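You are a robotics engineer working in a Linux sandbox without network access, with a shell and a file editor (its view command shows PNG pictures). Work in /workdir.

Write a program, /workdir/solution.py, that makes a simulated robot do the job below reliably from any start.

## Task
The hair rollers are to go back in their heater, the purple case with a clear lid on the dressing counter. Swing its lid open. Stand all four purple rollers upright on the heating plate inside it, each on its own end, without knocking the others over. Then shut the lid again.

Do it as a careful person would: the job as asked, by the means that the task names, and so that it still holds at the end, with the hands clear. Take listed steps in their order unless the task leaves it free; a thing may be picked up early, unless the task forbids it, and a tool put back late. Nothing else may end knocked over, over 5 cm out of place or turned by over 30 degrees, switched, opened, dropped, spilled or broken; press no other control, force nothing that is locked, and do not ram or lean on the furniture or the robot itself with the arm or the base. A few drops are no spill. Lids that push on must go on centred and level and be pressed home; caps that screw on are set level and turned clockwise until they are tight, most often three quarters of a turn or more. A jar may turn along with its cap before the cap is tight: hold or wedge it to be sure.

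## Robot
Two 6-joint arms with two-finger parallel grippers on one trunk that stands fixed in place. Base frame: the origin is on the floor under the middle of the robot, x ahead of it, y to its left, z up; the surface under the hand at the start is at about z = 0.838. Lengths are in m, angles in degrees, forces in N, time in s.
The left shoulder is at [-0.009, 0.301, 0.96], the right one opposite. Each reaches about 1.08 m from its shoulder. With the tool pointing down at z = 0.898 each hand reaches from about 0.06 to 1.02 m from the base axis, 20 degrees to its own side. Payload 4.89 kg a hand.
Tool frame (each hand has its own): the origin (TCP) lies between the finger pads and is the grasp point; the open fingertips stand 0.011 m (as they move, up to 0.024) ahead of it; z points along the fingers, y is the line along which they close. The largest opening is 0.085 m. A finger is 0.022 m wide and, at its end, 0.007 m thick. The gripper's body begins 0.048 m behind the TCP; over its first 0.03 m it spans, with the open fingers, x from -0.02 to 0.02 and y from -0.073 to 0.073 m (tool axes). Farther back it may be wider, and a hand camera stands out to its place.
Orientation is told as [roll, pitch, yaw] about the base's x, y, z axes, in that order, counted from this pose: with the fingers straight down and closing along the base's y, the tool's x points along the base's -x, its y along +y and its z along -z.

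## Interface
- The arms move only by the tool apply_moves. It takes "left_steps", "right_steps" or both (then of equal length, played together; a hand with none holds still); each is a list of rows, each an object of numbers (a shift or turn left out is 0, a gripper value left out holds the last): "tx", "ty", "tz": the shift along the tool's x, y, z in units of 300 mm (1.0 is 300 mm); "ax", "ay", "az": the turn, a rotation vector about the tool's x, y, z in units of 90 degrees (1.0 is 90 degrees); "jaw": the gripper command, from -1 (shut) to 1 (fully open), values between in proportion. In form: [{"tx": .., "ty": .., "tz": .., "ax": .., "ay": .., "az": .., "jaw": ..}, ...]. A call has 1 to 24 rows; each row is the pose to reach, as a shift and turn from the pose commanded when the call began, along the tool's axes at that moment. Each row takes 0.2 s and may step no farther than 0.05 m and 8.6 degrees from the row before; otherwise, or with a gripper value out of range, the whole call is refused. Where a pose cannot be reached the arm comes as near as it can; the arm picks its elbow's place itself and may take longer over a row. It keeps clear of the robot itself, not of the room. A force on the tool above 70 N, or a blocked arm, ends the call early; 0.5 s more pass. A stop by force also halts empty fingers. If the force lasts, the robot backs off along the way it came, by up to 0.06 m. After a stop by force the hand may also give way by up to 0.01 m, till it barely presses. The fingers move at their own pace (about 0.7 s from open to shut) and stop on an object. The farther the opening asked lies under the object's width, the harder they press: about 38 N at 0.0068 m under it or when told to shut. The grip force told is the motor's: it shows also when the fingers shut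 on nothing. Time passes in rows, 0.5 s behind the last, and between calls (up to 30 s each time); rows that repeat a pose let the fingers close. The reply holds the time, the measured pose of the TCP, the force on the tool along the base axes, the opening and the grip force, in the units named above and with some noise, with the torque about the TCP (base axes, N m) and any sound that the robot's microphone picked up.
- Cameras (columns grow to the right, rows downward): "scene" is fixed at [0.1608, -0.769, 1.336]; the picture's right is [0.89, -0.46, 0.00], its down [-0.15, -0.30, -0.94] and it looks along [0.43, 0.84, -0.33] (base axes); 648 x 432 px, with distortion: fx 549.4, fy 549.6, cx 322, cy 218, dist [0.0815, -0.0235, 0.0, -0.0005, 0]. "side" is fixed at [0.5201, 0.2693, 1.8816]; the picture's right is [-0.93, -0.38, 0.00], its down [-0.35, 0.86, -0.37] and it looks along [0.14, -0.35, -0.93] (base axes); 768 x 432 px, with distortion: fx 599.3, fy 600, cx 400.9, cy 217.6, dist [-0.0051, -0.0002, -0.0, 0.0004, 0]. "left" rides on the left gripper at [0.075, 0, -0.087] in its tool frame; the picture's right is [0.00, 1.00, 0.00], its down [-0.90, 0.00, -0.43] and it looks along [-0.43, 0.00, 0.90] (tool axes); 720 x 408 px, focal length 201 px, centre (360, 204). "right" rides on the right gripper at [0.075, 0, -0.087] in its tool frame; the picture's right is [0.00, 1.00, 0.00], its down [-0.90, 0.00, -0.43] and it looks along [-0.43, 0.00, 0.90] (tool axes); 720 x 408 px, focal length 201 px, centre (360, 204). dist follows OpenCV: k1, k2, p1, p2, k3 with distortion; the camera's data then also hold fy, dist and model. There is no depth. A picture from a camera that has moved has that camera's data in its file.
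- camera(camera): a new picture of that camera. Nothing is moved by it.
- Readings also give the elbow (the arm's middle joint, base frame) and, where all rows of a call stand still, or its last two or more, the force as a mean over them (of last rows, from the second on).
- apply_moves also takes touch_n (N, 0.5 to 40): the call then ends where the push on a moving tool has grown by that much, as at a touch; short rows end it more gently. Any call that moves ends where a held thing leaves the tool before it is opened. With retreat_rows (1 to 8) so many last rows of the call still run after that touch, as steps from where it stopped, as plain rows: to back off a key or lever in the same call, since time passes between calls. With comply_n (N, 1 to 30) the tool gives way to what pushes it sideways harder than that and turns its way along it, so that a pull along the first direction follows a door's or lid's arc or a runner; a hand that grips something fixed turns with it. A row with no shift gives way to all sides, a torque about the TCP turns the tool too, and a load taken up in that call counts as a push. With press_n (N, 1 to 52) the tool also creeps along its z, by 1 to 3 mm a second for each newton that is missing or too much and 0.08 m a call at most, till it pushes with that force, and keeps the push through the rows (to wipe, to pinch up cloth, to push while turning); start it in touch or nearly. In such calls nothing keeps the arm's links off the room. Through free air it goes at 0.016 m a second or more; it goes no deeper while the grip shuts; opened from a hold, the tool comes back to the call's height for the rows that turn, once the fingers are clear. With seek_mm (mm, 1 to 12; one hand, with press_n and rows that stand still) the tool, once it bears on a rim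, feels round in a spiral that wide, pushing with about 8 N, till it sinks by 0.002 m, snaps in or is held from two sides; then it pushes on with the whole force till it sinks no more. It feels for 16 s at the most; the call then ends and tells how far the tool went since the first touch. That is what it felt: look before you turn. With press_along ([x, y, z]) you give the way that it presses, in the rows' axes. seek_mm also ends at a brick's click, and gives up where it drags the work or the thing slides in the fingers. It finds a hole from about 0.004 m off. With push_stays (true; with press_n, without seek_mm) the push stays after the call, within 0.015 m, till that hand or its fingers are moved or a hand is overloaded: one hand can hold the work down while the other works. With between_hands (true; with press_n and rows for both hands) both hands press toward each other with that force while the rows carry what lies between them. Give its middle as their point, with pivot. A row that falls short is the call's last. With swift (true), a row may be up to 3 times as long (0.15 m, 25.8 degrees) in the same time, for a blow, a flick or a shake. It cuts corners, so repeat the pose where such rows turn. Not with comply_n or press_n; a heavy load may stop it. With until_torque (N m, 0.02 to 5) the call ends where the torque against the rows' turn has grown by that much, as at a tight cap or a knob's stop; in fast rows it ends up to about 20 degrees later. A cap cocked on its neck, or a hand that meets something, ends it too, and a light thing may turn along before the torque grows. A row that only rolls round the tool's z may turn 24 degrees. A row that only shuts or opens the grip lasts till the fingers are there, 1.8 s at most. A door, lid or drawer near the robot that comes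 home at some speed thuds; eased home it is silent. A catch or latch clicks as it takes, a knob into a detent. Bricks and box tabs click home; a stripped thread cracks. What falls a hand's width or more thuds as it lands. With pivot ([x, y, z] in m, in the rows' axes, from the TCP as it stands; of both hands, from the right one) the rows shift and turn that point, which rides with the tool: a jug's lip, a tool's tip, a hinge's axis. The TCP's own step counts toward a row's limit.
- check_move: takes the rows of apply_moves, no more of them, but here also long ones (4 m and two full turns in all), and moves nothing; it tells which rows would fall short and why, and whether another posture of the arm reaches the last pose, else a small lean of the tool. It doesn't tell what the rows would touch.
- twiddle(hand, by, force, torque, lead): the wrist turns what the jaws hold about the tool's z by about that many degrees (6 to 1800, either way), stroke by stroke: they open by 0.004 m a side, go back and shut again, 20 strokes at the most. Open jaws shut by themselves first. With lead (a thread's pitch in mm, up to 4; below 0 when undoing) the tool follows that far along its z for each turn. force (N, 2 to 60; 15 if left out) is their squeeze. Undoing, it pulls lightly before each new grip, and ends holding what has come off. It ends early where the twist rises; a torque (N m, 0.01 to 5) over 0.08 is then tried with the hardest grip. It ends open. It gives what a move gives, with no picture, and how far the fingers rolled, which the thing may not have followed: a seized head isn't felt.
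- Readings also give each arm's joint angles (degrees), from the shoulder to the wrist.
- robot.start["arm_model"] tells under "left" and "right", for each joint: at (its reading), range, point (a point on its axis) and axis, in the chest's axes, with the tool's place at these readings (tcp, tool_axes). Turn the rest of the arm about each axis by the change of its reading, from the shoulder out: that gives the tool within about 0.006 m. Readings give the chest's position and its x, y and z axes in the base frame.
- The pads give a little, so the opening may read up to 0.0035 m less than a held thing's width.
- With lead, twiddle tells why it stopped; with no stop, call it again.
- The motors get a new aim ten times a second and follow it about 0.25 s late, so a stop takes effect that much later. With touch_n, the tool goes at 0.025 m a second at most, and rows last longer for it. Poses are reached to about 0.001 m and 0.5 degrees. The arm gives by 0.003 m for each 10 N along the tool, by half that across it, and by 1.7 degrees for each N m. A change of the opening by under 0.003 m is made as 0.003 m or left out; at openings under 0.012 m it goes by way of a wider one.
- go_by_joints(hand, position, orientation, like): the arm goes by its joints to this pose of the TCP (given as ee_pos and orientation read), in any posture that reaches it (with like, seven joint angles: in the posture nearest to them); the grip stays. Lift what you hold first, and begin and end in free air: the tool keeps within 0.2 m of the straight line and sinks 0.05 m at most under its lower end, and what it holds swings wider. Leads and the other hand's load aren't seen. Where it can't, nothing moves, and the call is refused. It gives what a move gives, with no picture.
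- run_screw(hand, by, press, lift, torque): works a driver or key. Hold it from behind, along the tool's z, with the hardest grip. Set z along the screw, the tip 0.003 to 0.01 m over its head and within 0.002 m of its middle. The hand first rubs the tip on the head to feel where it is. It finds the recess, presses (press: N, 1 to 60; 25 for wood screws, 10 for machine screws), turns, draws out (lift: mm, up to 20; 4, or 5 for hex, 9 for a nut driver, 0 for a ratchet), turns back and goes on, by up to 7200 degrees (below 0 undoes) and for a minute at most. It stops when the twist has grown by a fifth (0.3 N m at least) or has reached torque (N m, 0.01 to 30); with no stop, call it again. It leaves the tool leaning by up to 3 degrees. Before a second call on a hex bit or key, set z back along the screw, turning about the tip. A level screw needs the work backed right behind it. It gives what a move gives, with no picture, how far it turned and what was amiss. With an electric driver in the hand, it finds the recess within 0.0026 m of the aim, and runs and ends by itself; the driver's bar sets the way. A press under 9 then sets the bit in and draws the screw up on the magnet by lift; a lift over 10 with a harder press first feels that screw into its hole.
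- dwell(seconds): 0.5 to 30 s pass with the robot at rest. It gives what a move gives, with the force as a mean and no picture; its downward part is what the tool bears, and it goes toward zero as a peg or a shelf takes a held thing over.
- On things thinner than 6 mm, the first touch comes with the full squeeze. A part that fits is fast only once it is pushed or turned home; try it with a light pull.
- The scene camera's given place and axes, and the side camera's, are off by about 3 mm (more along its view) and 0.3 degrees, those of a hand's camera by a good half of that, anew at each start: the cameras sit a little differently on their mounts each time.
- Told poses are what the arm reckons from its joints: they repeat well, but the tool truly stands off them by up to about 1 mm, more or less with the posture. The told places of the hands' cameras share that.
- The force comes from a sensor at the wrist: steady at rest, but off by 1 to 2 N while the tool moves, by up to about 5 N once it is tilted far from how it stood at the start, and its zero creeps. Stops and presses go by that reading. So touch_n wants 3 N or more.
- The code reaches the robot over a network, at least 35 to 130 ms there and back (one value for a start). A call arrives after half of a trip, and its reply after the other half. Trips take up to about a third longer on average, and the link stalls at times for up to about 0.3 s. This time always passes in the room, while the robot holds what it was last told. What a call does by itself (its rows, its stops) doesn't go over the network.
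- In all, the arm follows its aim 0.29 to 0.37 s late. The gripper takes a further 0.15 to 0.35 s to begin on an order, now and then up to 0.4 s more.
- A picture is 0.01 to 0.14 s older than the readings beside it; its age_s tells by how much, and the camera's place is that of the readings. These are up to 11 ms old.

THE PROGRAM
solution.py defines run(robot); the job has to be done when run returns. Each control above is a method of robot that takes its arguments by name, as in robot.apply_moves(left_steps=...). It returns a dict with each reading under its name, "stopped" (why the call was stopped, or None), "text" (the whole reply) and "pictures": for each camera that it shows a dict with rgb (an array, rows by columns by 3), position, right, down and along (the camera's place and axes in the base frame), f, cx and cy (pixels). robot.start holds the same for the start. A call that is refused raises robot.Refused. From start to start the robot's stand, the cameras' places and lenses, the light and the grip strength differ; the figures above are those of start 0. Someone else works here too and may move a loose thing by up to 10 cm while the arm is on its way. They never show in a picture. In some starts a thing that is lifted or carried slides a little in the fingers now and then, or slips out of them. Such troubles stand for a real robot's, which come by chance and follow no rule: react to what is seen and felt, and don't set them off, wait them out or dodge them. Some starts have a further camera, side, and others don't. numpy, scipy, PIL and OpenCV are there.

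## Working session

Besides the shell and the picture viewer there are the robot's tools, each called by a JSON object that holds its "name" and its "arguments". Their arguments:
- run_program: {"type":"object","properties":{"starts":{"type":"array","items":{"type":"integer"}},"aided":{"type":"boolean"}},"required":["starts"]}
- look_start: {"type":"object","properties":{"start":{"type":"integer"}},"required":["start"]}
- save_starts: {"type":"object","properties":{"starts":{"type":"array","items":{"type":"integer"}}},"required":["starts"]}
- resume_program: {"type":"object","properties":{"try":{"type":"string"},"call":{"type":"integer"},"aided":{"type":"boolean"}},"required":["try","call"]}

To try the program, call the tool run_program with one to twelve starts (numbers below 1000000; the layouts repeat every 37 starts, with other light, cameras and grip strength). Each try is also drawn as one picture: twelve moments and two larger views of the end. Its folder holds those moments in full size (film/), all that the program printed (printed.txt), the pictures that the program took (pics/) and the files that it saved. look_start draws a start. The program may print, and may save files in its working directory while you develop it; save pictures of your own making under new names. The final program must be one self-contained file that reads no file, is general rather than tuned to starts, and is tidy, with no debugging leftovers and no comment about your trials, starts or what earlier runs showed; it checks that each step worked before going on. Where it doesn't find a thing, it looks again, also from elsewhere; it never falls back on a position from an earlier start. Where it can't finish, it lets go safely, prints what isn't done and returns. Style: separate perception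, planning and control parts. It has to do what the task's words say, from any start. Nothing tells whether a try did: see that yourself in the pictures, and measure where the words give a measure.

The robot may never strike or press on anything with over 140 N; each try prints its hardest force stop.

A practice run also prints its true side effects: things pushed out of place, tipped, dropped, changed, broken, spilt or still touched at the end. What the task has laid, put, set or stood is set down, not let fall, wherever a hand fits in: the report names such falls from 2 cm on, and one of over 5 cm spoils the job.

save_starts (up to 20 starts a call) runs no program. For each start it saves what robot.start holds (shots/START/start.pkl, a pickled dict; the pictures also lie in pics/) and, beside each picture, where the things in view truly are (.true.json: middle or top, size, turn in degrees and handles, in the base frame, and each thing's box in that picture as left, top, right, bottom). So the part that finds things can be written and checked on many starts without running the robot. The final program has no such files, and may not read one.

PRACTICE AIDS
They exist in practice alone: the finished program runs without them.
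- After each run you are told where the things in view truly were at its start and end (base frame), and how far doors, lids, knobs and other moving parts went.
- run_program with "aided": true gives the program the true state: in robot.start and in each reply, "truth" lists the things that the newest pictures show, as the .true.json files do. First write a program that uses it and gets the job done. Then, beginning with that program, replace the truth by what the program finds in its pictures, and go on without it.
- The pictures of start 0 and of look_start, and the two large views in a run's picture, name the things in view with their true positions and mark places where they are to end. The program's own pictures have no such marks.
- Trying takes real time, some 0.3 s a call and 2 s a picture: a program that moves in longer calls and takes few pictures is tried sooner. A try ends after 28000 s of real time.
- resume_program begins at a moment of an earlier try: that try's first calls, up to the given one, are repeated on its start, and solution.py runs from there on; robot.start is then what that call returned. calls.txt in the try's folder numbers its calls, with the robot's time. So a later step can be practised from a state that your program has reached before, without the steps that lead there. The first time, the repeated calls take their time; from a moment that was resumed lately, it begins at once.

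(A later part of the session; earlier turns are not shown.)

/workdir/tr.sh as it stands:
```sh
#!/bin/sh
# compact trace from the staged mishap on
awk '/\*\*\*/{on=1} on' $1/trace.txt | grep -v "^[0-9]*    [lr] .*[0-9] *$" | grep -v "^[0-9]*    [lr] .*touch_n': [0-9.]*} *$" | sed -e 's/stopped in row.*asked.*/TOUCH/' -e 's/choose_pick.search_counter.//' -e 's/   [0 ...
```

{"name": "run_program", "arguments": {"starts": [600100,600201,600302,600400], "aided": true}}

```text
start 600100: the program ran to its end; ended at 231 s after 145 calls; force stops 0; side effects: none; picture: runs/011_start600100/film.png
truly, at the start (base frame, m): heated roller set lid middle [0.799, -0.02, 0.952], turned to -0.0 degrees (shut 0.0, open 105.0); heated roller middle [0.465, 0.131, 0.87], turned -90.0 degrees; roller set's heating plate top [0.8, -0.02, 0.873], turned -90.0 degrees; heated roller middle [0.465, 0.031, 0.87], turned -90.0 degrees; heated roller middle [0.465, -0.069, 0.87], turned -90.0 degrees; heated roller middle [0.405, -0.149, 0.87], turned -90.0 degrees; steamer nozzle middle [0.696, -0.3, 1.003], turned to -0.0 degrees (shut 0.0, open 30.0); UV steriliser start button middle [0.543, 0.2, 0.868], slid to -0.0 (shut 0.0, open 0.002); UV steriliser lid middle [0.599, 0.27, 0.905], turned to -0.0 degrees (shut 0.0, open 105.0); silver bangle middle [0.58, -0.12, 0.842], turned -90.0 degrees; UV steriliser middle [0.6, 0.27, 0.868], turned -90.0 degrees; facial steamer power button middle [0.721, -0.3, 0.928], slid to -0.0 (shut 0.0, open 0.002); dental retainer middle [0.641, -0.186, 0.844], turned -70.0 degrees; make-up brush middle [0.624, 0.115, 0.849], turned -90.0 degrees; ultrasonic cleaner start button middle [0.714, 0.265, 0.881], slid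 to -0.0 (shut 0.0, open 0.002)
truly, at the end (base frame, m): heated roller set lid middle [0.799, -0.021, 0.952], turned to -0.0 degrees (shut 0.0, open 105.0); heated roller middle [0.777, -0.041, 0.905], turned -90.0 degrees; roller set's heating plate top [0.8, -0.021, 0.873], turned -90.0 degrees; heated roller middle [0.823, -0.083, 0.905], turned -89.0 degrees; heated roller middle [0.824, 0.001, 0.905], turned -42.0 degrees; heated roller middle [0.776, 0.043, 0.905], turned -89.0 degrees; wax pot's bail middle [0.575, -0.53, 0.899], turned to -0.0 degrees (shut 0.0, open 180.0); steamer nozzle middle [0.696, -0.3, 1.003], turned to -0.0 degrees (shut 0.0, open 30.0); wax pot middle [0.61, -0.53, 0.871], turned -90.0 degrees; UV steriliser lid middle [0.599, 0.27, 0.905], turned to -0.0 degrees (shut 0.0, open 105.0); spectacles middle [0.63, -0.4, 0.848], turned -90.0 degrees
truly, parts that move: heated roller set lid turns from 0 (shut) to 105 (open) degrees: -0 at the start, -0 to 99.6 on the way, -0 at the end; steamer nozzle turns from 0 (shut) to 30 (open) degrees: -0 at the start, -0 to -0 on the way, -0 at the end; UV steriliser start button slides from 0 (shut) to 2 (open) mm: -0 at the start, -0 to -0 on the way, -0 at the end; UV steriliser lid turns from 0 (shut) to 105 (open) degrees: -0 at the start, -0 to -0 on the way, -0 at the end; facial steamer power button slides from 0 (shut) to 2 (open) mm: -0 at the start, -0 to -0 on the way, -0 at the end; ultrasonic cleaner start button slides from 0 (shut) to 2 (open) mm: -0 at the start, -0 to -0 on the way, -0 at the end; heated roller set switch turns from 0 (shut) to 14 (open) degrees: -0 at the start, -0 to -0 on the way, -0 at the end; ultrasonic cleaner lid turns from 0 (shut) to 105 (open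) degrees: -0 at the start, -0 to -0 on the way, -0 at the end
Trouble: staged slip
The rollers stand in the shut case.

start 600201: the program ran to its end; ended at 264 s after 168 calls; force stops 0; side effects: none; picture: runs/011_start600201/film.png
truly, at the start (base frame, m): heated roller set lid middle [0.849, 0.03, 0.952], turned to -0.0 degrees (shut 0.0, open 105.0); heated roller middle [0.515, 0.181, 0.87], turned -90.0 degrees; roller set's heating plate top [0.85, 0.03, 0.873], turned -90.0 degrees; heated roller middle [0.515, 0.081, 0.87], turned -90.0 degrees; heated roller middle [0.515, -0.019, 0.87], turned -90.0 degrees; heated roller middle [0.455, -0.099, 0.87], turned -90.0 degrees; steamer nozzle middle [0.746, -0.25, 1.003], turned to -0.0 degrees (shut 0.0, open 30.0); UV steriliser start button middle [0.593, 0.25, 0.868], slid to -0.0 (shut 0.0, open 0.002); UV steriliser lid middle [0.649, 0.32, 0.905], turned to -0.0 degrees (shut 0.0, open 105.0); silver bangle middle [0.63, -0.07, 0.842], turned -90.0 degrees
truly, at the end (base frame, m): heated roller set lid middle [0.851, 0.029, 0.952], turned to -0.0 degrees (shut 0.0, open 105.0); heated roller middle [0.876, 0.051, 0.905], turned -90.0 degrees; roller set's heating plate top [0.853, 0.029, 0.873], turned -90.0 degrees; heated roller middle [0.829, 0.092, 0.905], turned -91.0 degrees; heated roller middle [0.876, -0.034, 0.905], turned -94.0 degrees; heated roller middle [0.829, 0.008, 0.905], turned -90.0 degrees; wax pot's bail middle [0.625, -0.48, 0.899], turned to -0.0 degrees (shut 0.0, open 180.0); UV steriliser lid middle [0.649, 0.32, 0.905], turned to -0.0 degrees (shut 0.0, open 105.0); wax pot middle [0.66, -0.48, 0.871], turned -90.0 degrees
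truly, parts that move: heated roller set lid turns from 0 (shut) to 105 (open) degrees: -0 at the start, -0 to 99.7 on the way, -0 at the end; steamer nozzle turns from 0 (shut) to 30 (open) degrees: -0 at the start, -0 to -0 on the way, -0 at the end; UV steriliser start button slides from 0 (shut) to 2 (open) mm: -0 at the start, -0 to -0 on the way, -0 at the end; UV steriliser lid turns from 0 (shut) to 105 (open) degrees: -0 at the start, -0 to -0 on the way, -0 at the end; wax pot's bail turns from 0 (shut) to 180 (open) degrees: -0 at the start, -0 to -0 on the way, -0 at the end; heated roller set switch turns from 0 (shut) to 14 (open) degrees: -0 at the start, -0 to -0 on the way, -0 at the end; ultrasonic cleaner lid turns from 0 (shut) to 105 (open) degrees: -0 at the start, -0 to -0 on the way, -0 at the end; ultrasonic cleaner start button slides from 0 (shut) to 2 (open) mm: -0 at the start, -0 to -0 on the way, -0 at the end
Trouble: staged slip
The rollers stand in the shut case.

start 600302: the program ran to its end; ended at 301 s after 193 calls; force stops 0; side effects: none; picture: runs/011_start600302/film.png
truly, at the start (base frame, m): heated roller set lid middle [0.849, -0.02, 0.952], turned to -0.0 degrees (shut 0.0, open 105.0); heated roller middle [0.515, 0.131, 0.87], turned -90.0 degrees; roller set's heating plate top [0.85, -0.02, 0.873], turned -90.0 degrees; heated roller middle [0.515, 0.031, 0.87], turned -90.0 degrees; heated roller middle [0.515, -0.069, 0.87], turned -90.0 degrees; heated roller middle [0.455, -0.149, 0.87], turned -90.0 degrees; UV steriliser lid middle [0.649, 0.27, 0.905], turned to -0.0 degrees (shut 0.0, open 105.0); UV steriliser start button middle [0.594, 0.2, 0.868], slid to -0.0 (shut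 0.0, open 0.002); UV steriliser middle [0.65, 0.27, 0.868], turned -90.0 degrees; steamer nozzle middle [0.746, -0.3, 1.003], turned to -0.0 degrees (shut 0.0, open 30.0); ultrasonic cleaner lid middle [0.839, 0.29, 0.96], turned to -0.0 degrees (shut 0.0, open 105.0); ultrasonic cleaner start button middle [0.764, 0.265, 0.881], slid to -0.0 (shut 0.0, open 0.002)
truly, at the end (base frame, m): heated roller set lid middle [0.852, -0.018, 0.952], turned to -0.0 degrees (shut 0.0, open 105.0); heated roller middle [0.83, 0.046, 0.905], turned -136.0 degrees; heated roller middle [0.875, -0.081, 0.905], turned -90.0 degrees; heated roller middle [0.878, 0.003, 0.905], turned -90.0 degrees; heated roller middle [0.827, -0.039, 0.905], turned -90.0 degrees; wax pot's bail middle [0.625, -0.53, 0.899], turned to -0.0 degrees (shut 0.0, open 180.0); steamer nozzle middle [0.746, -0.3, 1.003], turned to -0.0 degrees (shut 0.0, open 30.0); wax pot middle [0.66, -0.53, 0.871], turned -90.0 degrees; UV steriliser lid middle [0.649, 0.27, 0.905], turned to -0.0 degrees (shut 0.0, open 105.0)
truly, parts that move: heated roller set lid turns from 0 (shut) to 105 (open) degrees: -0 at the start, -0 to 100.4 on the way, -0 at the end; UV steriliser lid turns from 0 (shut) to 105 (open) degrees: -0 at the start, -0 to -0 on the way, -0 at the end; UV steriliser start button slides from 0 (shut) to 2 (open) mm: -0 at the start, -0 to -0 on the way, -0 at the end; steamer nozzle turns from 0 (shut) to 30 (open) degrees: -0 at the start, -0 to -0 on the way, -0 at the end; ultrasonic cleaner lid turns from 0 (shut) to 105 (open) degrees: -0 at the start, -0 to -0 on the way, -0 at the end; ultrasonic cleaner start button slides from 0 (shut) to 2 (open) mm: -0 at the start, -0 to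 -0 on the way, -0 at the end; heated roller set switch turns from 0 (shut) to 14 (open) degrees: -0 at the start, -0 to -0 on the way, -0 at the end; facial steamer power button slides from 0 (shut) to 2 (open) mm: -0 at the start, -0 to -0 on the way, -0 at the end
Trouble: staged slip
The rollers stand in the shut case.

start 600400: the program ran to its end; ended at 332 s after 199 calls; force stops 0; side effects: none; picture: runs/011_start600400/film.png
truly, at the start (base frame, m): heated roller set lid middle [0.849, 0.03, 0.952], turned to -0.0 degrees (shut 0.0, open 105.0); heated roller middle [0.515, 0.181, 0.87], turned -90.0 degrees; roller set's heating plate top [0.85, 0.03, 0.873], turned -90.0 degrees; heated roller middle [0.515, 0.081, 0.87], turned -90.0 degrees; heated roller middle [0.515, -0.019, 0.87], turned -90.0 degrees; heated roller middle [0.455, -0.099, 0.87], turned -90.0 degrees; steamer nozzle middle [0.746, -0.25, 1.003], turned to -0.0 degrees (shut 0.0, open 30.0); UV steriliser lid middle [0.649, 0.32, 0.905], turned to -0.0 degrees (shut 0.0, open 105.0); UV steriliser start button middle [0.594, 0.25, 0.868], slid to -0.0 (shut 0.0, open 0.002); facial steamer power button middle [0.77, -0.25, 0.928], slid to -0.0 (shut 0.0, open 0.002); UV steriliser middle [0.65, 0.32, 0.868], turned -90.0 degrees; silver bangle middle [0.63, -0.07, 0.842], turned -90.0 degrees; dental retainer middle [0.691, -0.136, 0.844], turned -70.0 degrees; spectacles middle [0.68, -0.35, 0.848], turned -90.0 degrees; ultrasonic cleaner start button middle [0.764, 0.315, 0.881], slid to -0.0 (shut 0.0, open 0.002); make-up brush middle [0.674, 0.165, 0.849], turned -90.0 degrees
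truly, at the end (base frame, m): heated roller set lid middle [0.85, 0.031, 0.952], turned to -0.0 degrees (shut 0.0, open 105.0); heated roller middle [0.875, 0.052, 0.905], turned -98.0 degrees; roller set's heating plate top [0.851, 0.031, 0.873], turned -90.0 degrees; heated roller middle [0.826, 0.094, 0.905], turned -70.0 degrees; heated roller middle [0.874, -0.032, 0.905], turned -83.0 degrees; heated roller middle [0.827, 0.01, 0.905], turned -89.0 degrees; wax pot's bail middle [0.625, -0.48, 0.899], turned to -0.0 degrees (shut 0.0, open 180.0); UV steriliser lid middle [0.649, 0.32, 0.905], turned to -0.0 degrees (shut 0.0, open 105.0); wax pot middle [0.66, -0.48, 0.871], turned -90.0 degrees
truly, parts that move: heated roller set lid turns from 0 (shut) to 105 (open) degrees: -0 at the start, -0 to 99.7 on the way, -0 at the end; steamer nozzle turns from 0 (shut) to 30 (open) degrees: -0 at the start, -0 to -0 on the way, -0 at the end; UV steriliser lid turns from 0 (shut) to 105 (open) degrees: -0 at the start, -0 to -0 on the way, -0 at the end; UV steriliser start button slides from 0 (shut) to 2 (open) mm: -0 at the start, -0 to -0 on the way, -0 at the end; facial steamer power button slides from 0 (shut) to 2 (open) mm: -0 at the start, -0 to -0 on the way, -0 at the end; ultrasonic cleaner start button slides from 0 (shut) to 2 (open) mm: -0 at the start, -0 to -0 on the way, -0 at the end; wax pot's bail turns from 0 (shut) to 180 (open) degrees: -0 at the start, -0 to -0 on the way, -0 at the end; ultrasonic cleaner lid turns from 0 (shut) to 105 (open) degrees: -0 at the start, -0 to -0 on the way, -0 at the end
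Trouble: staged slip
Trouble: no roller is to be seen that the fingers can get at
The rollers stand in the shut case.
```

```bash
cd /workdir && for s in 600100 600400; do echo == $s; ./tr.sh runs/011_start$s 75 | grep -v find_case; done
```

```text
== 600100
*** STAGED DROP at [ 0.462 -0.069  0.919]
>>> Trouble: staged slip
35 pic 11 survey_case TRUE L99.2 R[0.465, 0.131, 0.87]t0 R[0.465, 0.031, 0.87]t0 R[0.441, -0.08, 0.87]t0 R[0.405, -0.149, 0.87]t0 C[0.801, -0.021]y0
37 pic 12 survey_case TRUE L99.2 R[0.465, 0.131, 0.87]t0 R[0.465, 0.031, 0.87]t0 R[0.441, -0.08, 0.87]t0 R[0.405, -0.149, 0.87]t0 C[0.801, -0.021]y0
       find_rollers []
39 pic 13 choose_pick.rollers_around TRUE L99.2 R[0.465, 0.131, 0.87]t0 R[0.465, 0.031, 0.87]t0 R[0.441, -0.08, 0.87]t0 R[0.405, -0.149, 0.87]t0 C[0.801, -0.021]y0
41 pic 14 choose_pick.rollers_around TRUE L99.2 R[0.465, 0.131, 0.87]t0 R[0.465, 0.031, 0.87]t0 R[0.441, -0.08, 0.87]t0 R[0.405, -0.149, 0.87]t0 C[0.801, -0.021]y0
       find_rollers [R([0.4045, -0.1487, 0.87] t=0), R([0.4404, -0.0801, 0.87] t=0), R([0.465, 0.0309, 0.87] t=0), R([0.4649, 0.1308, 0.87] t=0)]
       next_pick ('R([0.465, 0.0309, 0.87] t=0)', [0.4622, 0.0309, 0.8895], [0.34, -0.0, -0.94], [0.0, 1.0, -0.0], 0.06, 0.03)
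43 pic 15 pick_up.pick_up TRUE L99.2 R[0.465, 0.131, 0.87]t0 R[0.465, 0.031, 0.87]t0 R[0.441, -0.08, 0.87]t0 R[0.405, -0.149, 0.87]t0 C[0.801, -0.021]y0
       find_again R([0.4635, 0.0308, 0.87] t=0) was R([0.465, 0.0309, 0.87] t=0) R([0.4635, 0.0308, 0.87] t=0) q=0.89
45 pic 16 pick_up.pick_up TRUE L99.2 R[0.465, 0.131, 0.87]t0 R[0.465, 0.031, 0.87]t0 R[0.441, -0.08, 0.87]t0 R[0.405, -0.149, 0.87]t0 C[0.801, -0.021]y0
       find_again R([0.4622, 0.0308, 0.87] t=0) was R([0.4635, 0.0308, 0.87] t=0) R([0.4622, 0.0308, 0.87] t=0) q=0.95
48 pic 17 pick_up.pick_up TRUE L99.2 R[0.465, 0.131, 0.87]t0 R[0.465, 0.031, 0.993]t0 R[0.441, -0.08, 0.87]t0 R[0.405, -0.149, 0.87]t0 C[0.801, -0.021]y0
       find_held_roller R([0.0035, 0.0, 0.0205] t=23 [-0.38, 0.0, -0.92]) q=0.98 exp R([0.0045, 0.0, 0.0197] t=20 [-0.35, 0.0, -0.94])  0.0s
50 pic 18 put_down TRUE L99.2 R[0.465, 0.131, 0.87]t0 R[0.704, -0.021, 1.008]t0 R[0.441, -0.08, 0.87]t0 R[0.405, -0.149, 0.87]t0 C[0.801, -0.021]y0
       find_held_roller R([0.0021, 0.0, 0.0219] t=30 [-0.5, 0.0, -0.87]) q=0.82 exp R([0.0045, 0.0, 0.0197] t=20 [-0.35, 0.0, -0.94])  0.0s
52    r 84.5 [0.8201, -0.0826, 0.9246] [-0.1, -20.2, -0.2] F [-0.4, -0.2, 0.7] op 0.03 21.0 {'touch_n': 3.5} TOUCH
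53    r 85.6 [0.8194, -0.0832, 0.9246] [-0.1, -20.2, -0.2] F [-0.4, 0.3, 1.1] op 0.03 20.6 {'touch_n': 3.5} TOUCH
57 pic 19 survey_case TRUE L99.3 R[0.465, 0.131, 0.87]t0 R[0.823, -0.083, 0.905]t0 R[0.441, -0.08, 0.87]t0 R[0.405, -0.149, 0.87]t0 C[0.801, -0.021]y0
59 pic 20 survey_case TRUE L99.3 R[0.465, 0.131, 0.87]t0 R[0.823, -0.083, 0.905]t0 R[0.441, -0.08, 0.87]t0 R[0.405, -0.149, 0.87]t0 C[0.801, -0.021]y0
       find_rollers [R([0.8228, -0.0839, 0.905] t=0)]
61 pic 21 choose_pick.rollers_around TRUE L99.3 R[0.465, 0.131, 0.87]t0 R[0.823, -0.083, 0.905]t0 R[0.441, -0.08, 0.87]t0 R[0.405, -0.149, 0.87]t0 C[0.801, -0.021]y0
63 pic 22 choose_pick.rollers_around TRUE L99.3 R[0.465, 0.131, 0.87]t0 R[0.823, -0.083, 0.905]t0 R[0.441, -0.08, 0.87]t0 R[0.405, -0.149, 0.87]t0 C[0.801, -0.021]y0
       find_rollers [R([0.4406, -0.08, 0.87] t=0), R([0.4047, -0.1487, 0.87] t=0), R([0.4651, 0.1308, 0.87] t=0)]
       next_pick ('R([0.4406, -0.08, 0.87] t=0)', [0.4379, -0.0807, 0.8895], [0.33, 0.09, -0.94], [-0.25, 0.97, 0.0], 0.06, 0.03)
65 pic 23 pick_up.pick_up TRUE L99.3 R[0.465, 0.131, 0.87]t0 R[0.823, -0.083, 0.905]t0 R[0.441, -0.08, 0.87]t0 R[0.405, -0.149, 0.87]t0 C[0.801, -0.021]y0
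       find_again R([0.4399, -0.0807, 0.87] t=0) was R([0.4406, -0.08, 0.87] t=0) R([0.4399, -0.0807, 0.87] t=0) q=0.95
67 pic 24 pick_up.pick_up TRUE L99.3 R[0.465, 0.131, 0.87]t0 R[0.823, -0.083, 0.905]t0 R[0.441, -0.08, 0.87]t0 R[0.405, -0.149, 0.87]t0 C[0.801, -0.021]y0
       find_again R([0.4383, -0.081, 0.87] t=0) was R([0.4399, -0.0807, 0.87] t=0) R([0.4383, -0.081, 0.87] t=0) q=0.98
70 pic 25 pick_up.pick_up TRUE L99.3 R[0.465, 0.131, 0.87]t0 R[0.823, -0.083, 0.905]t0 R[0.441, -0.08, 0.993]t0 R[0.405, -0.149, 0.87]t0 C[0.801, -0.021]y0
       find_held_roller R([0.004, 0.0, 0.02] t=22 [-0.37, 0.0, -0.93]) q=0.98 exp R([0.0041, -0.0, 0.0197] t=20 [-0.34, 0.0, -0.94])  0.1s
72 pic 26 put_down TRUE L99.3 R[0.465, 0.131, 0.87]t0 R[0.823, -0.083, 0.905]t0 R[0.703, -0.021, 1.008]t0 R[0.405, -0.149, 0.87]t0 C[0.801, -0.021]y0
       find_held_roller R([0.0018, 0.0, 0.0215] t=30 [-0.49, 0.0, -0.87]) q=0.78 exp R([0.0041, -0.0, 0.0197] t=20 [-0.34, 0.0, -0.94])  0.0s
74    r 118.7 [0.8215, 0.0009, 0.9248] [0.2, -20.2, 0.2] F [-0.5, 0.4, 0.6] op 0.029 21.0 {'touch_n': 3.5} TOUCH
75    r 119.8 [0.8207, 0.0008, 0.9248] [-0.4, -20.2, 0.3] F [-1.0, -0.2, 1.3] op 0.029 20.8 {'touch_n': 3.5} TOUCH
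79 pic 27 survey_case TRUE L99.3 R[0.465, 0.131, 0.87]t0 R[0.823, -0.083, 0.905]t0 R[0.824, 0.001, 0.905]t0 R[0.405, -0.149, 0.87]t0 C[0.801, -0.021]y0
81 pic 28 survey_case TRUE L99.3 R[0.465, 0.131, 0.87]t0 R[0.823, -0.083, 0.905]t0 R[0.824, 0.001, 0.905]t0 R[0.405, -0.149, 0.87]t0 C[0.801, -0.021]y0
       find_rollers [R([0.8231, -0.0844, 0.905] t=0), R([0.823, -0.0001, 0.905] t=0)]
83 pic 29 choose_pick.rollers_around TRUE L99.3 R[0.465, 0.131, 0.87]t0 R[0.823, -0.083, 0.905]t0 R[0.824, 0.001, 0.905]t0 R[0.405, -0.149, 0.87]t0 C[0.801, -0.021]y0
85 pic 30 choose_pick.rollers_around TRUE L99.3 R[0.465, 0.131, 0.87]t0 R[0.823, -0.083, 0.905]t0 R[0.824, 0.001, 0.905]t0 R[0.405, -0.149, 0.87]t0 C[0.801, -0.021]y0
       find_rollers [R([0.4046, -0.1487, 0.87] t=0), R([0.4647, 0.1308, 0.87] t=0)]
       next_pick ('R([0.4647, 0.1308, 0.87] t=0)', [0.4619, 0.1308, 0.8895], [0.34, -0.0, -0.94], [0.01, 1.0, 0.0], 0.06, 0.03)
87 pic 31 pick_up.pick_up TRUE L99.3 R[0.465, 0.131, 0.87]t0 R[0.823, -0.083, 0.905]t0 R[0.824, 0.001, 0.905]t0 R[0.405, -0.149, 0.87]t0
       find_again R([0.4633, 0.1305, 0.87] t=0) was R([0.4647, 0.1308, 0.87] t=0) R([0.4633, 0.1305, 0.87] t=0) q=0.91
89 pic 32 pick_up.pick_up TRUE L99.3 R[0.465, 0.131, 0.87]t0 R[0.823, -0.083, 0.905]t0 R[0.824, 0.001, 0.905]t0 R[0.405, -0.149, 0.87]t0
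       find_again R([0.4626, 0.1309, 0.87] t=0) was R([0.4633, 0.1305, 0.87] t=0) R([0.4626, 0.1309, 0.87] t=0) q=0.94
92 pic 33 pick_up.pick_up TRUE L99.3 R[0.465, 0.13, 0.993]t0 R[0.823, -0.083, 0.905]t0 R[0.824, 0.001, 0.905]t0 R[0.405, -0.149, 0.87]t0
       find_held_roller R([0.0032, 0.0, 0.0211] t=22 [-0.37, 0.0, -0.93]) q=0.92 exp R([0.0041, -0.0, 0.0194] t=20 [-0.34, -0.0, -0.94])  0.1s
94 pic 34 put_down TRUE L99.3 R[0.704, -0.021, 1.009]t0 R[0.823, -0.083, 0.905]t0 R[0.824, 0.001, 0.905]t0 R[0.405, -0.149, 0.87]t0 C[0.801, -0.021]y0
       find_held_roller R([0.0018, 0.0, 0.0212] t=29 [-0.49, 0.0, -0.87]) q=0.76 exp R([0.0041, -0.0, 0.0194] t=20 [-0.34, -0.0, -0.94])  0.0s
96    r 151.9 [0.7726, -0.0414, 0.9244] [0.0, -19.9, 0.1] F [-0.4, 0.3, 1.0] op 0.03 21.2 {'touch_n': 3.5} TOUCH
97    r 153.2 [0.7726, -0.0414, 0.9244] [0.0, -19.9, 0.1] F [-0.4, 0.5, 0.4] op 0.03 20.6 {'touch_n': 3.5} TOUCH
101 pic 35 survey_case TRUE L99.4 R[0.777, -0.041, 0.905]t0 R[0.823, -0.083, 0.905]t0 R[0.824, 0.001, 0.905]t0 R[0.405, -0.149, 0.87]t0 C[0.801, -0.021]y0
103 pic 36 survey_case TRUE L99.4 R[0.777, -0.041, 0.905]t0 R[0.823, -0.083, 0.905]t0 R[0.824, 0.001, 0.905]t0 R[0.405, -0.149, 0.87]t0 C[0.801, -0.021]y0
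       find_rollers [R([0.7766, -0.0416, 0.905] t=0), R([0.8234, 0.0001, 0.905] t=0), R([0.8232, -0.0839, 0.905] t=0)]
105 pic 37 choose_pick.rollers_around TRUE L99.4 R[0.777, -0.041, 0.905]t0 R[0.823, -0.083, 0.905]t0 R[0.824, 0.001, 0.905]t0 R[0.405, -0.149, 0.87]t0 C[0.801, -0.021]y0
107 pic 38 choose_pick.rollers_around TRUE L99.4 R[0.777, -0.041, 0.905]t0 R[0.823, -0.083, 0.905]t0 R[0.824, 0.001, 0.905]t0 R[0.405, -0.149, 0.87]t0 C[0.801, -0.021]y0
       find_rollers [R([0.4046, -0.1486, 0.87] t=0)]
       next_pick ('R([0.4046, -0.1486, 0.87] t=0)', [0.4019, -0.1485, 0.8895], [0.34, -0.0, -0.94], [0.01, 1.0, -0.0], 0.06, 0.03)
109 pic 39 pick_up.pick_up TRUE L99.4 R[0.777, -0.041, 0.905]t0 R[0.823, -0.083, 0.905]t0 R[0.824, 0.001, 0.905]t0 R[0.405, -0.149, 0.87]t0
       find_again R([0.4039, -0.1491, 0.87] t=0) was R([0.4046, -0.1486, 0.87] t=0) R([0.4039, -0.1491, 0.87] t=0) q=0.94
111 pic 40 pick_up.pick_up TRUE L99.4 R[0.777, -0.041, 0.905]t0 R[0.823, -0.083, 0.905]t0 R[0.824, 0.001, 0.905]t0 R[0.405, -0.149, 0.87]t0
       find_again R([0.4027, -0.1488, 0.87] t=0) was R([0.4039, -0.1491, 0.87] t=0) R([0.4027, -0.1488, 0.87] t=0) q=0.98
114 pic 41 pick_up.pick_up TRUE L99.4 R[0.777, -0.041, 0.905]t0 R[0.823, -0.083, 0.905]t0 R[0.824, 0.001, 0.905]t0 R[0.405, -0.149, 0.994]t0
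       find_held_roller R([0.0015, 0.0, 0.0217] t=26 [-0.45, 0.0, -0.9]) q=0.95 exp R([0.0041, -0.0, 0.0193] t=20 [-0.34, -0.0, -0.94])  0.1s
116 pic 42 put_down TRUE L99.4 R[0.777, -0.041, 0.905]t0 R[0.823, -0.083, 0.905]t0 R[0.824, 0.001, 0.905]t0 R[0.703, -0.019, 1.01]t0 C[0.801, -0.021]y0
       find_held_roller R([0.0021, 0.0, 0.0206] t=29 [-0.48, 0.0, -0.88]) q=0.76 exp R([0.0041, -0.0, 0.0193] t=20 [-0.34, -0.0, -0.94])  0.0s
== 600400
*** STAGED DROP at [ 0.868 -0.032  1.013]
>>> Trouble: staged slip
36 pic 12 survey_case TRUE L99.4 R[0.515, 0.181, 0.87]t0 R[0.884, -0.044, 0.906]t45y-86.0 R[0.515, -0.019, 0.87]t0 R[0.455, -0.099, 0.87]t0 C[0.85, 0.03]y0
38 pic 13 survey_case TRUE L99.4 R[0.515, 0.181, 0.87]t0 R[0.884, -0.044, 0.906]t45y-86.0 R[0.515, -0.019, 0.87]t0 R[0.455, -0.099, 0.87]t0 C[0.85, 0.03]y0
       find_rollers [R([0.8806, -0.0427, 0.906] t=35 [0.54, -0.17, 0.82])]
40 pic 14 choose_pick.rollers_around TRUE L99.4 R[0.515, 0.181, 0.87]t0 R[0.884, -0.044, 0.906]t45y-86.0 R[0.515, -0.019, 0.87]t0 R[0.455, -0.099, 0.87]t0 C[0.85, 0.03]y0
42 pic 15 choose_pick.rollers_around TRUE L99.4 R[0.515, 0.181, 0.87]t0 R[0.884, -0.044, 0.906]t45y-86.0 R[0.515, -0.019, 0.87]t0 R[0.455, -0.099, 0.87]t0 C[0.85, 0.03]y0
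       find_rollers [R([0.4535, -0.0975, 0.87] t=0), R([0.5135, -0.0178, 0.87] t=0), R([0.5134, 0.182, 0.87] t=0)]
       next_pick None
>>> Trouble: no roller is to be seen that the fingers can get at
44 pic 16 survey_case TRUE L99.4 R[0.515, 0.181, 0.87]t0 R[0.884, -0.044, 0.906]t45y-86.0 R[0.515, -0.019, 0.87]t0 R[0.455, -0.099, 0.87]t0 C[0.85, 0.03]y0
46 pic 17 survey_case TRUE L99.4 R[0.515, 0.181, 0.87]t0 R[0.884, -0.044, 0.906]t45y-86.0 R[0.515, -0.019, 0.87]t0 R[0.455, -0.099, 0.87]t0 C[0.85, 0.03]y0
       find_rollers [R([0.8815, -0.0434, 0.9045] t=40 [0.59, -0.23, 0.77])]
48 pic 18 choose_pick.rollers_around TRUE L99.4 R[0.515, 0.181, 0.87]t0 R[0.884, -0.044, 0.906]t45y-86.0 R[0.515, -0.019, 0.87]t0 R[0.455, -0.099, 0.87]t0 C[0.85, 0.03]y0
50 pic 19 choose_pick.rollers_around TRUE L99.4 R[0.515, 0.181, 0.87]t0 R[0.884, -0.044, 0.906]t45y-86.0 R[0.515, -0.019, 0.87]t0 R[0.455, -0.099, 0.87]t0 C[0.85, 0.03]y0
       find_rollers [R([0.4533, -0.0978, 0.87] t=0), R([0.5136, 0.1818, 0.87] t=0), R([0.5135, -0.018, 0.87] t=0)]
       next_pick ('R([0.8815, -0.0434, 0.9045] t=40 [0.59, -0.23, 0.77])', [0.888, -0.0485, 0.9395], [0.34, -0.0, -0.94], [0.25, 0.96, 0.09], 0.06, 0.03)
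52 pic 20 pick_up.pick_up TRUE L99.4 R[0.515, 0.181, 0.87]t0 R[0.884, -0.044, 0.906]t45y-86.0 R[0.515, -0.019, 0.87]t0 R[0.455, -0.099, 0.87]t0 C[0.85, 0.03]y0
       find_again R([0.8817, -0.0436, 0.9045] t=40 [0.6, -0.23, 0.77]) was R([0.8815, -0.0434, 0.9045] t=40 [0.59, -0.23, 0.77]) R([0.8817, -0.0436, 0.9045] t=40 [0.6, -0.23, 0.77]) q=0.99
54 pic 21 pick_up.pick_up TRUE L99.4 R[0.515, 0.181, 0.87]t0 R[0.884, -0.044, 0.906]t45y-86.0 R[0.515, -0.019, 0.87]t0 R[0.455, -0.099, 0.87]t0 C[0.85, 0.03]y0
       find_again R([0.8829, -0.043, 0.9045] t=40 [0.6, -0.22, 0.77]) was R([0.8817, -0.0436, 0.9045] t=40 [0.6, -0.23, 0.77]) R([0.8829, -0.043, 0.9045] t=40 [0.6, -0.22, 0.77]) q=0.92
57 pic 22 pick_up.pick_up TRUE L99.4 R[0.515, 0.181, 0.87]t0 R[0.883, -0.044, 0.98]t45y-87.0 R[0.515, -0.019, 0.87]t0 R[0.455, -0.099, 0.87]t0 C[0.85, 0.03]y0
       find_held_roller R([0.017, 0.0, 0.0363] t=59 [-0.86, 0.0, -0.52]) q=0.80 exp R([0.0189, 0.0, 0.0305] t=59 [-0.85, 0.0, -0.52])  0.1s
60    l 100.0 [0.5471, 0.0816, 0.8723] [0.1, 31.3, 0.1] F [0.9, 0.7, 1.2] op 0.0295 33.9 {'touch_n': 3.5} TOUCH
61    l 101.1 [0.5472, 0.0816, 0.8723] [0.1, 31.2, 0.1] F [0.4, 0.4, 2.1] op 0.0295 33.6 {'touch_n': 3.5} TOUCH
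65 pic 23 survey_case TRUE L99.4 R[0.515, 0.181, 0.87]t0 R[0.518, 0.081, 0.853]t90y-90.0 R[0.515, -0.019, 0.87]t0 R[0.455, -0.099, 0.87]t0 C[0.85, 0.03]y0
67 pic 24 survey_case TRUE L99.4 R[0.515, 0.181, 0.87]t0 R[0.518, 0.081, 0.853]t90y-90.0 R[0.515, -0.019, 0.87]t0 R[0.455, -0.099, 0.87]t0 C[0.85, 0.03]y0
       find_rollers []
69 pic 25 choose_pick.rollers_around TRUE L99.4 R[0.515, 0.181, 0.87]t0 R[0.518, 0.081, 0.853]t90y-90.0 R[0.515, -0.019, 0.87]t0 R[0.455, -0.099, 0.87]t0 C[0.85, 0.03]y0
71 pic 26 choose_pick.rollers_around TRUE L99.4 R[0.515, 0.181, 0.87]t0 R[0.518, 0.081, 0.853]t90y-90.0 R[0.515, -0.019, 0.87]t0 R[0.455, -0.099, 0.87]t0 C[0.85, 0.03]y0
       find_rollers [R([0.4535, -0.0976, 0.87] t=0), R([0.5136, -0.0179, 0.87] t=0), R([0.5136, 0.1819, 0.87] t=0), R([0.5173, 0.0823, 0.853] t=90 [1.0, -0.02, 0.0])]
       next_pick ('R([0.5136, -0.0179, 0.87] t=0)', [0.5108, -0.0179, 0.8895], [0.34, -0.0, -0.94], [0.0, 1.0, 0.0], 0.06, 0.03)
73 pic 27 pick_up.pick_up TRUE L99.4 R[0.515, 0.181, 0.87]t0 R[0.518, 0.081, 0.853]t90y-90.0 R[0.515, -0.019, 0.87]t0 R[0.455, -0.099, 0.87]t0 C[0.85, 0.03]y0
       find_again R([0.5126, -0.0184, 0.87] t=0) was R([0.5136, -0.0179, 0.87] t=0) R([0.5126, -0.0184, 0.87] t=0) q=0.90
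75 pic 28 pick_up.pick_up TRUE L99.4 R[0.515, 0.181, 0.87]t0 R[0.518, 0.081, 0.853]t90y-90.0 R[0.515, -0.019, 0.87]t0 R[0.455, -0.099, 0.87]t0 C[0.85, 0.03]y0
       find_again R([0.5122, -0.0181, 0.87] t=0) was R([0.5126, -0.0184, 0.87] t=0) R([0.5122, -0.0181, 0.87] t=0) q=0.95
78 pic 29 pick_up.pick_up TRUE L99.4 R[0.515, 0.181, 0.87]t0 R[0.518, 0.081, 0.853]t90y-90.0 R[0.514, -0.019, 0.993]t0 R[0.455, -0.099, 0.87]t0 C[0.85, 0.03]y0
       find_held_roller R([0.0022, 0.0, 0.0213] t=23 [-0.39, 0.0, -0.92]) q=0.97 exp R([0.0044, -0.0, 0.0191] t=20 [-0.34, 0.0, -0.94])  0.0s
80 pic 30 put_down TRUE L99.4 R[0.515, 0.181, 0.87]t0 R[0.518, 0.081, 0.853]t90y-90.0 R[0.753, 0.031, 1.008]t0 R[0.455, -0.099, 0.87]t0 C[0.85, 0.03]y0
       find_held_roller R([0.0064, 0.0, 0.019] t=19 [-0.33, 0.0, -0.95]) q=0.77 exp R([0.0044, -0.0, 0.0191] t=20 [-0.34, 0.0, -0.94])  0.1s
82    l 136.8 [0.8688, -0.0318, 0.9241] [-0.1, -20.1, 0.3] F [-1.3, 0.3, 0.0] op 0.0295 32.0 {'touch_n': 3.5} TOUCH
83    l 138.0 [0.8689, -0.0318, 0.9241] [0.1, -19.9, 0.6] F [-0.9, 0.2, 0.2] op 0.0295 33.0 {'touch_n': 3.5} TOUCH
87 pic 31 survey_case TRUE L99.5 R[0.515, 0.181, 0.87]t0 R[0.518, 0.081, 0.853]t90y-90.0 R[0.873, -0.032, 0.905]t0 R[0.455, -0.099, 0.87]t0 C[0.85, 0.03]y0
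89 pic 32 survey_case TRUE L99.5 R[0.515, 0.181, 0.87]t0 R[0.518, 0.081, 0.853]t90y-90.0 R[0.873, -0.032, 0.905]t0 R[0.455, -0.099, 0.87]t0 C[0.85, 0.03]y0
       find_rollers [R([0.8719, -0.0322, 0.905] t=0)]
91 pic 33 choose_pick.rollers_around TRUE L99.5 R[0.515, 0.181, 0.87]t0 R[0.518, 0.081, 0.853]t90y-90.0 R[0.873, -0.032, 0.905]t0 R[0.455, -0.099, 0.87]t0 C[0.85, 0.03]y0
93 pic 34 choose_pick.rollers_around TRUE L99.5 R[0.515, 0.181, 0.87]t0 R[0.518, 0.081, 0.853]t90y-90.0 R[0.873, -0.032, 0.905]t0 R[0.455, -0.099, 0.87]t0 C[0.85, 0.03]y0
       find_rollers [R([0.4535, -0.0976, 0.87] t=0), R([0.5135, 0.182, 0.87] t=0), R([0.5173, 0.0825, 0.853] t=90 [1.0, -0.02, 0.0])]
       next_pick ('R([0.5135, 0.182, 0.87] t=0)', [0.5107, 0.182, 0.8895], [0.34, -0.0, -0.94], [0.0, 1.0, 0.0], 0.06, 0.03)
95 pic 35 pick_up.pick_up TRUE L99.5 R[0.515, 0.181, 0.87]t0 R[0.518, 0.081, 0.853]t90y-90.0 R[0.873, -0.032, 0.905]t0 R[0.455, -0.099, 0.87]t0
       find_again R([0.5126, 0.1811, 0.87] t=0) was R([0.5135, 0.182, 0.87] t=0) R([0.5126, 0.1811, 0.87] t=0) q=0.90
97 pic 36 pick_up.pick_up TRUE L99.5 R[0.515, 0.181, 0.87]t0 R[0.518, 0.081, 0.853]t90y-90.0 R[0.873, -0.032, 0.905]t0 R[0.455, -0.099, 0.87]t0
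       find_again R([0.5124, 0.1815, 0.87] t=0) was R([0.5126, 0.1811, 0.87] t=0) R([0.5124, 0.1815, 0.87] t=0) q=0.91
100 pic 37 pick_up.pick_up TRUE L99.5 R[0.515, 0.18, 0.994]t0 R[0.518, 0.081, 0.853]t90y-90.0 R[0.873, -0.032, 0.905]t0 R[0.455, -0.099, 0.87]t0
       find_held_roller R([0.0024, 0.0, 0.0216] t=22 [-0.38, 0.0, -0.93]) q=0.90 exp R([0.0042, 0.0, 0.0191] t=20 [-0.34, -0.0, -0.94])  0.0s
102 pic 38 put_down TRUE L99.5 R[0.753, 0.031, 1.009]t0 R[0.518, 0.081, 0.853]t90y-90.0 R[0.873, -0.032, 0.905]t0 R[0.455, -0.099, 0.87]t0 C[0.85, 0.03]y0
       find_held_roller R([0.007, 0.0, 0.018] t=18 [-0.3, 0.0, -0.95]) q=0.75 exp R([0.0042, 0.0, 0.0191] t=20 [-0.34, -0.0, -0.94])  0.0s
104    l 171.8 [0.8692, 0.0517, 0.9238] [-0.3, -20.1, 0.8] F [-1.1, -0.2, 0.3] op 0.0295 33.5 {'touch_n': 3.5} TOUCH
105    l 173.0 [0.8692, 0.0517, 0.9238] [-0.3, -20.1, 0.8] F [-0.9, -0.2, 0.7] op 0.0295 33.4 {'touch_n': 3.5} TOUCH
109 pic 39 survey_case TRUE L99.6 R[0.873, 0.052, 0.905]t0 R[0.518, 0.081, 0.853]t90y-90.0 R[0.873, -0.032, 0.905]t0 R[0.455, -0.099, 0.87]t0 C[0.85, 0.03]y0
111 pic 40 survey_case TRUE L99.6 R[0.873, 0.052, 0.905]t0 R[0.518, 0.081, 0.853]t90y-90.0 R[0.873, -0.032, 0.905]t0 R[0.455, -0.099, 0.87]t0 C[0.85, 0.03]y0
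       find_rollers [R([0.8718, 0.0517, 0.905] t=0), R([0.8722, -0.0322, 0.905] t=0)]
113 pic 41 choose_pick.rollers_around TRUE L99.6 R[0.873, 0.052, 0.905]t0 R[0.518, 0.081, 0.853]t90y-90.0 R[0.873, -0.032, 0.905]t0 R[0.455, -0.099, 0.87]t0 C[0.85, 0.03]y0
115 pic 42 choose_pick.rollers_around TRUE L99.6 R[0.873, 0.052, 0.905]t0 R[0.518, 0.081, 0.853]t90y-90.0 R[0.873, -0.032, 0.905]t0 R[0.455, -0.099, 0.87]t0 C[0.85, 0.03]y0
       find_rollers [R([0.4534, -0.0979, 0.87] t=0), R([0.5172, 0.0823, 0.853] t=90 [1.0, -0.02, 0.0])]
       next_pick ('R([0.4534, -0.0979, 0.87] t=0)', [0.4507, -0.0979, 0.8895], [0.34, -0.0, -0.94], [0.0, 1.0, -0.0], 0.06, 0.03)
117 pic 43 pick_up.pick_up TRUE L99.6 R[0.873, 0.052, 0.905]t0 R[0.518, 0.081, 0.853]t90y-90.0 R[0.873, -0.032, 0.905]t0 R[0.455, -0.099, 0.87]t0
       find_again R([0.4533, -0.098, 0.87] t=0) was R([0.4534, -0.0979, 0.87] t=0) R([0.4533, -0.098, 0.87] t=0) q=0.94
```

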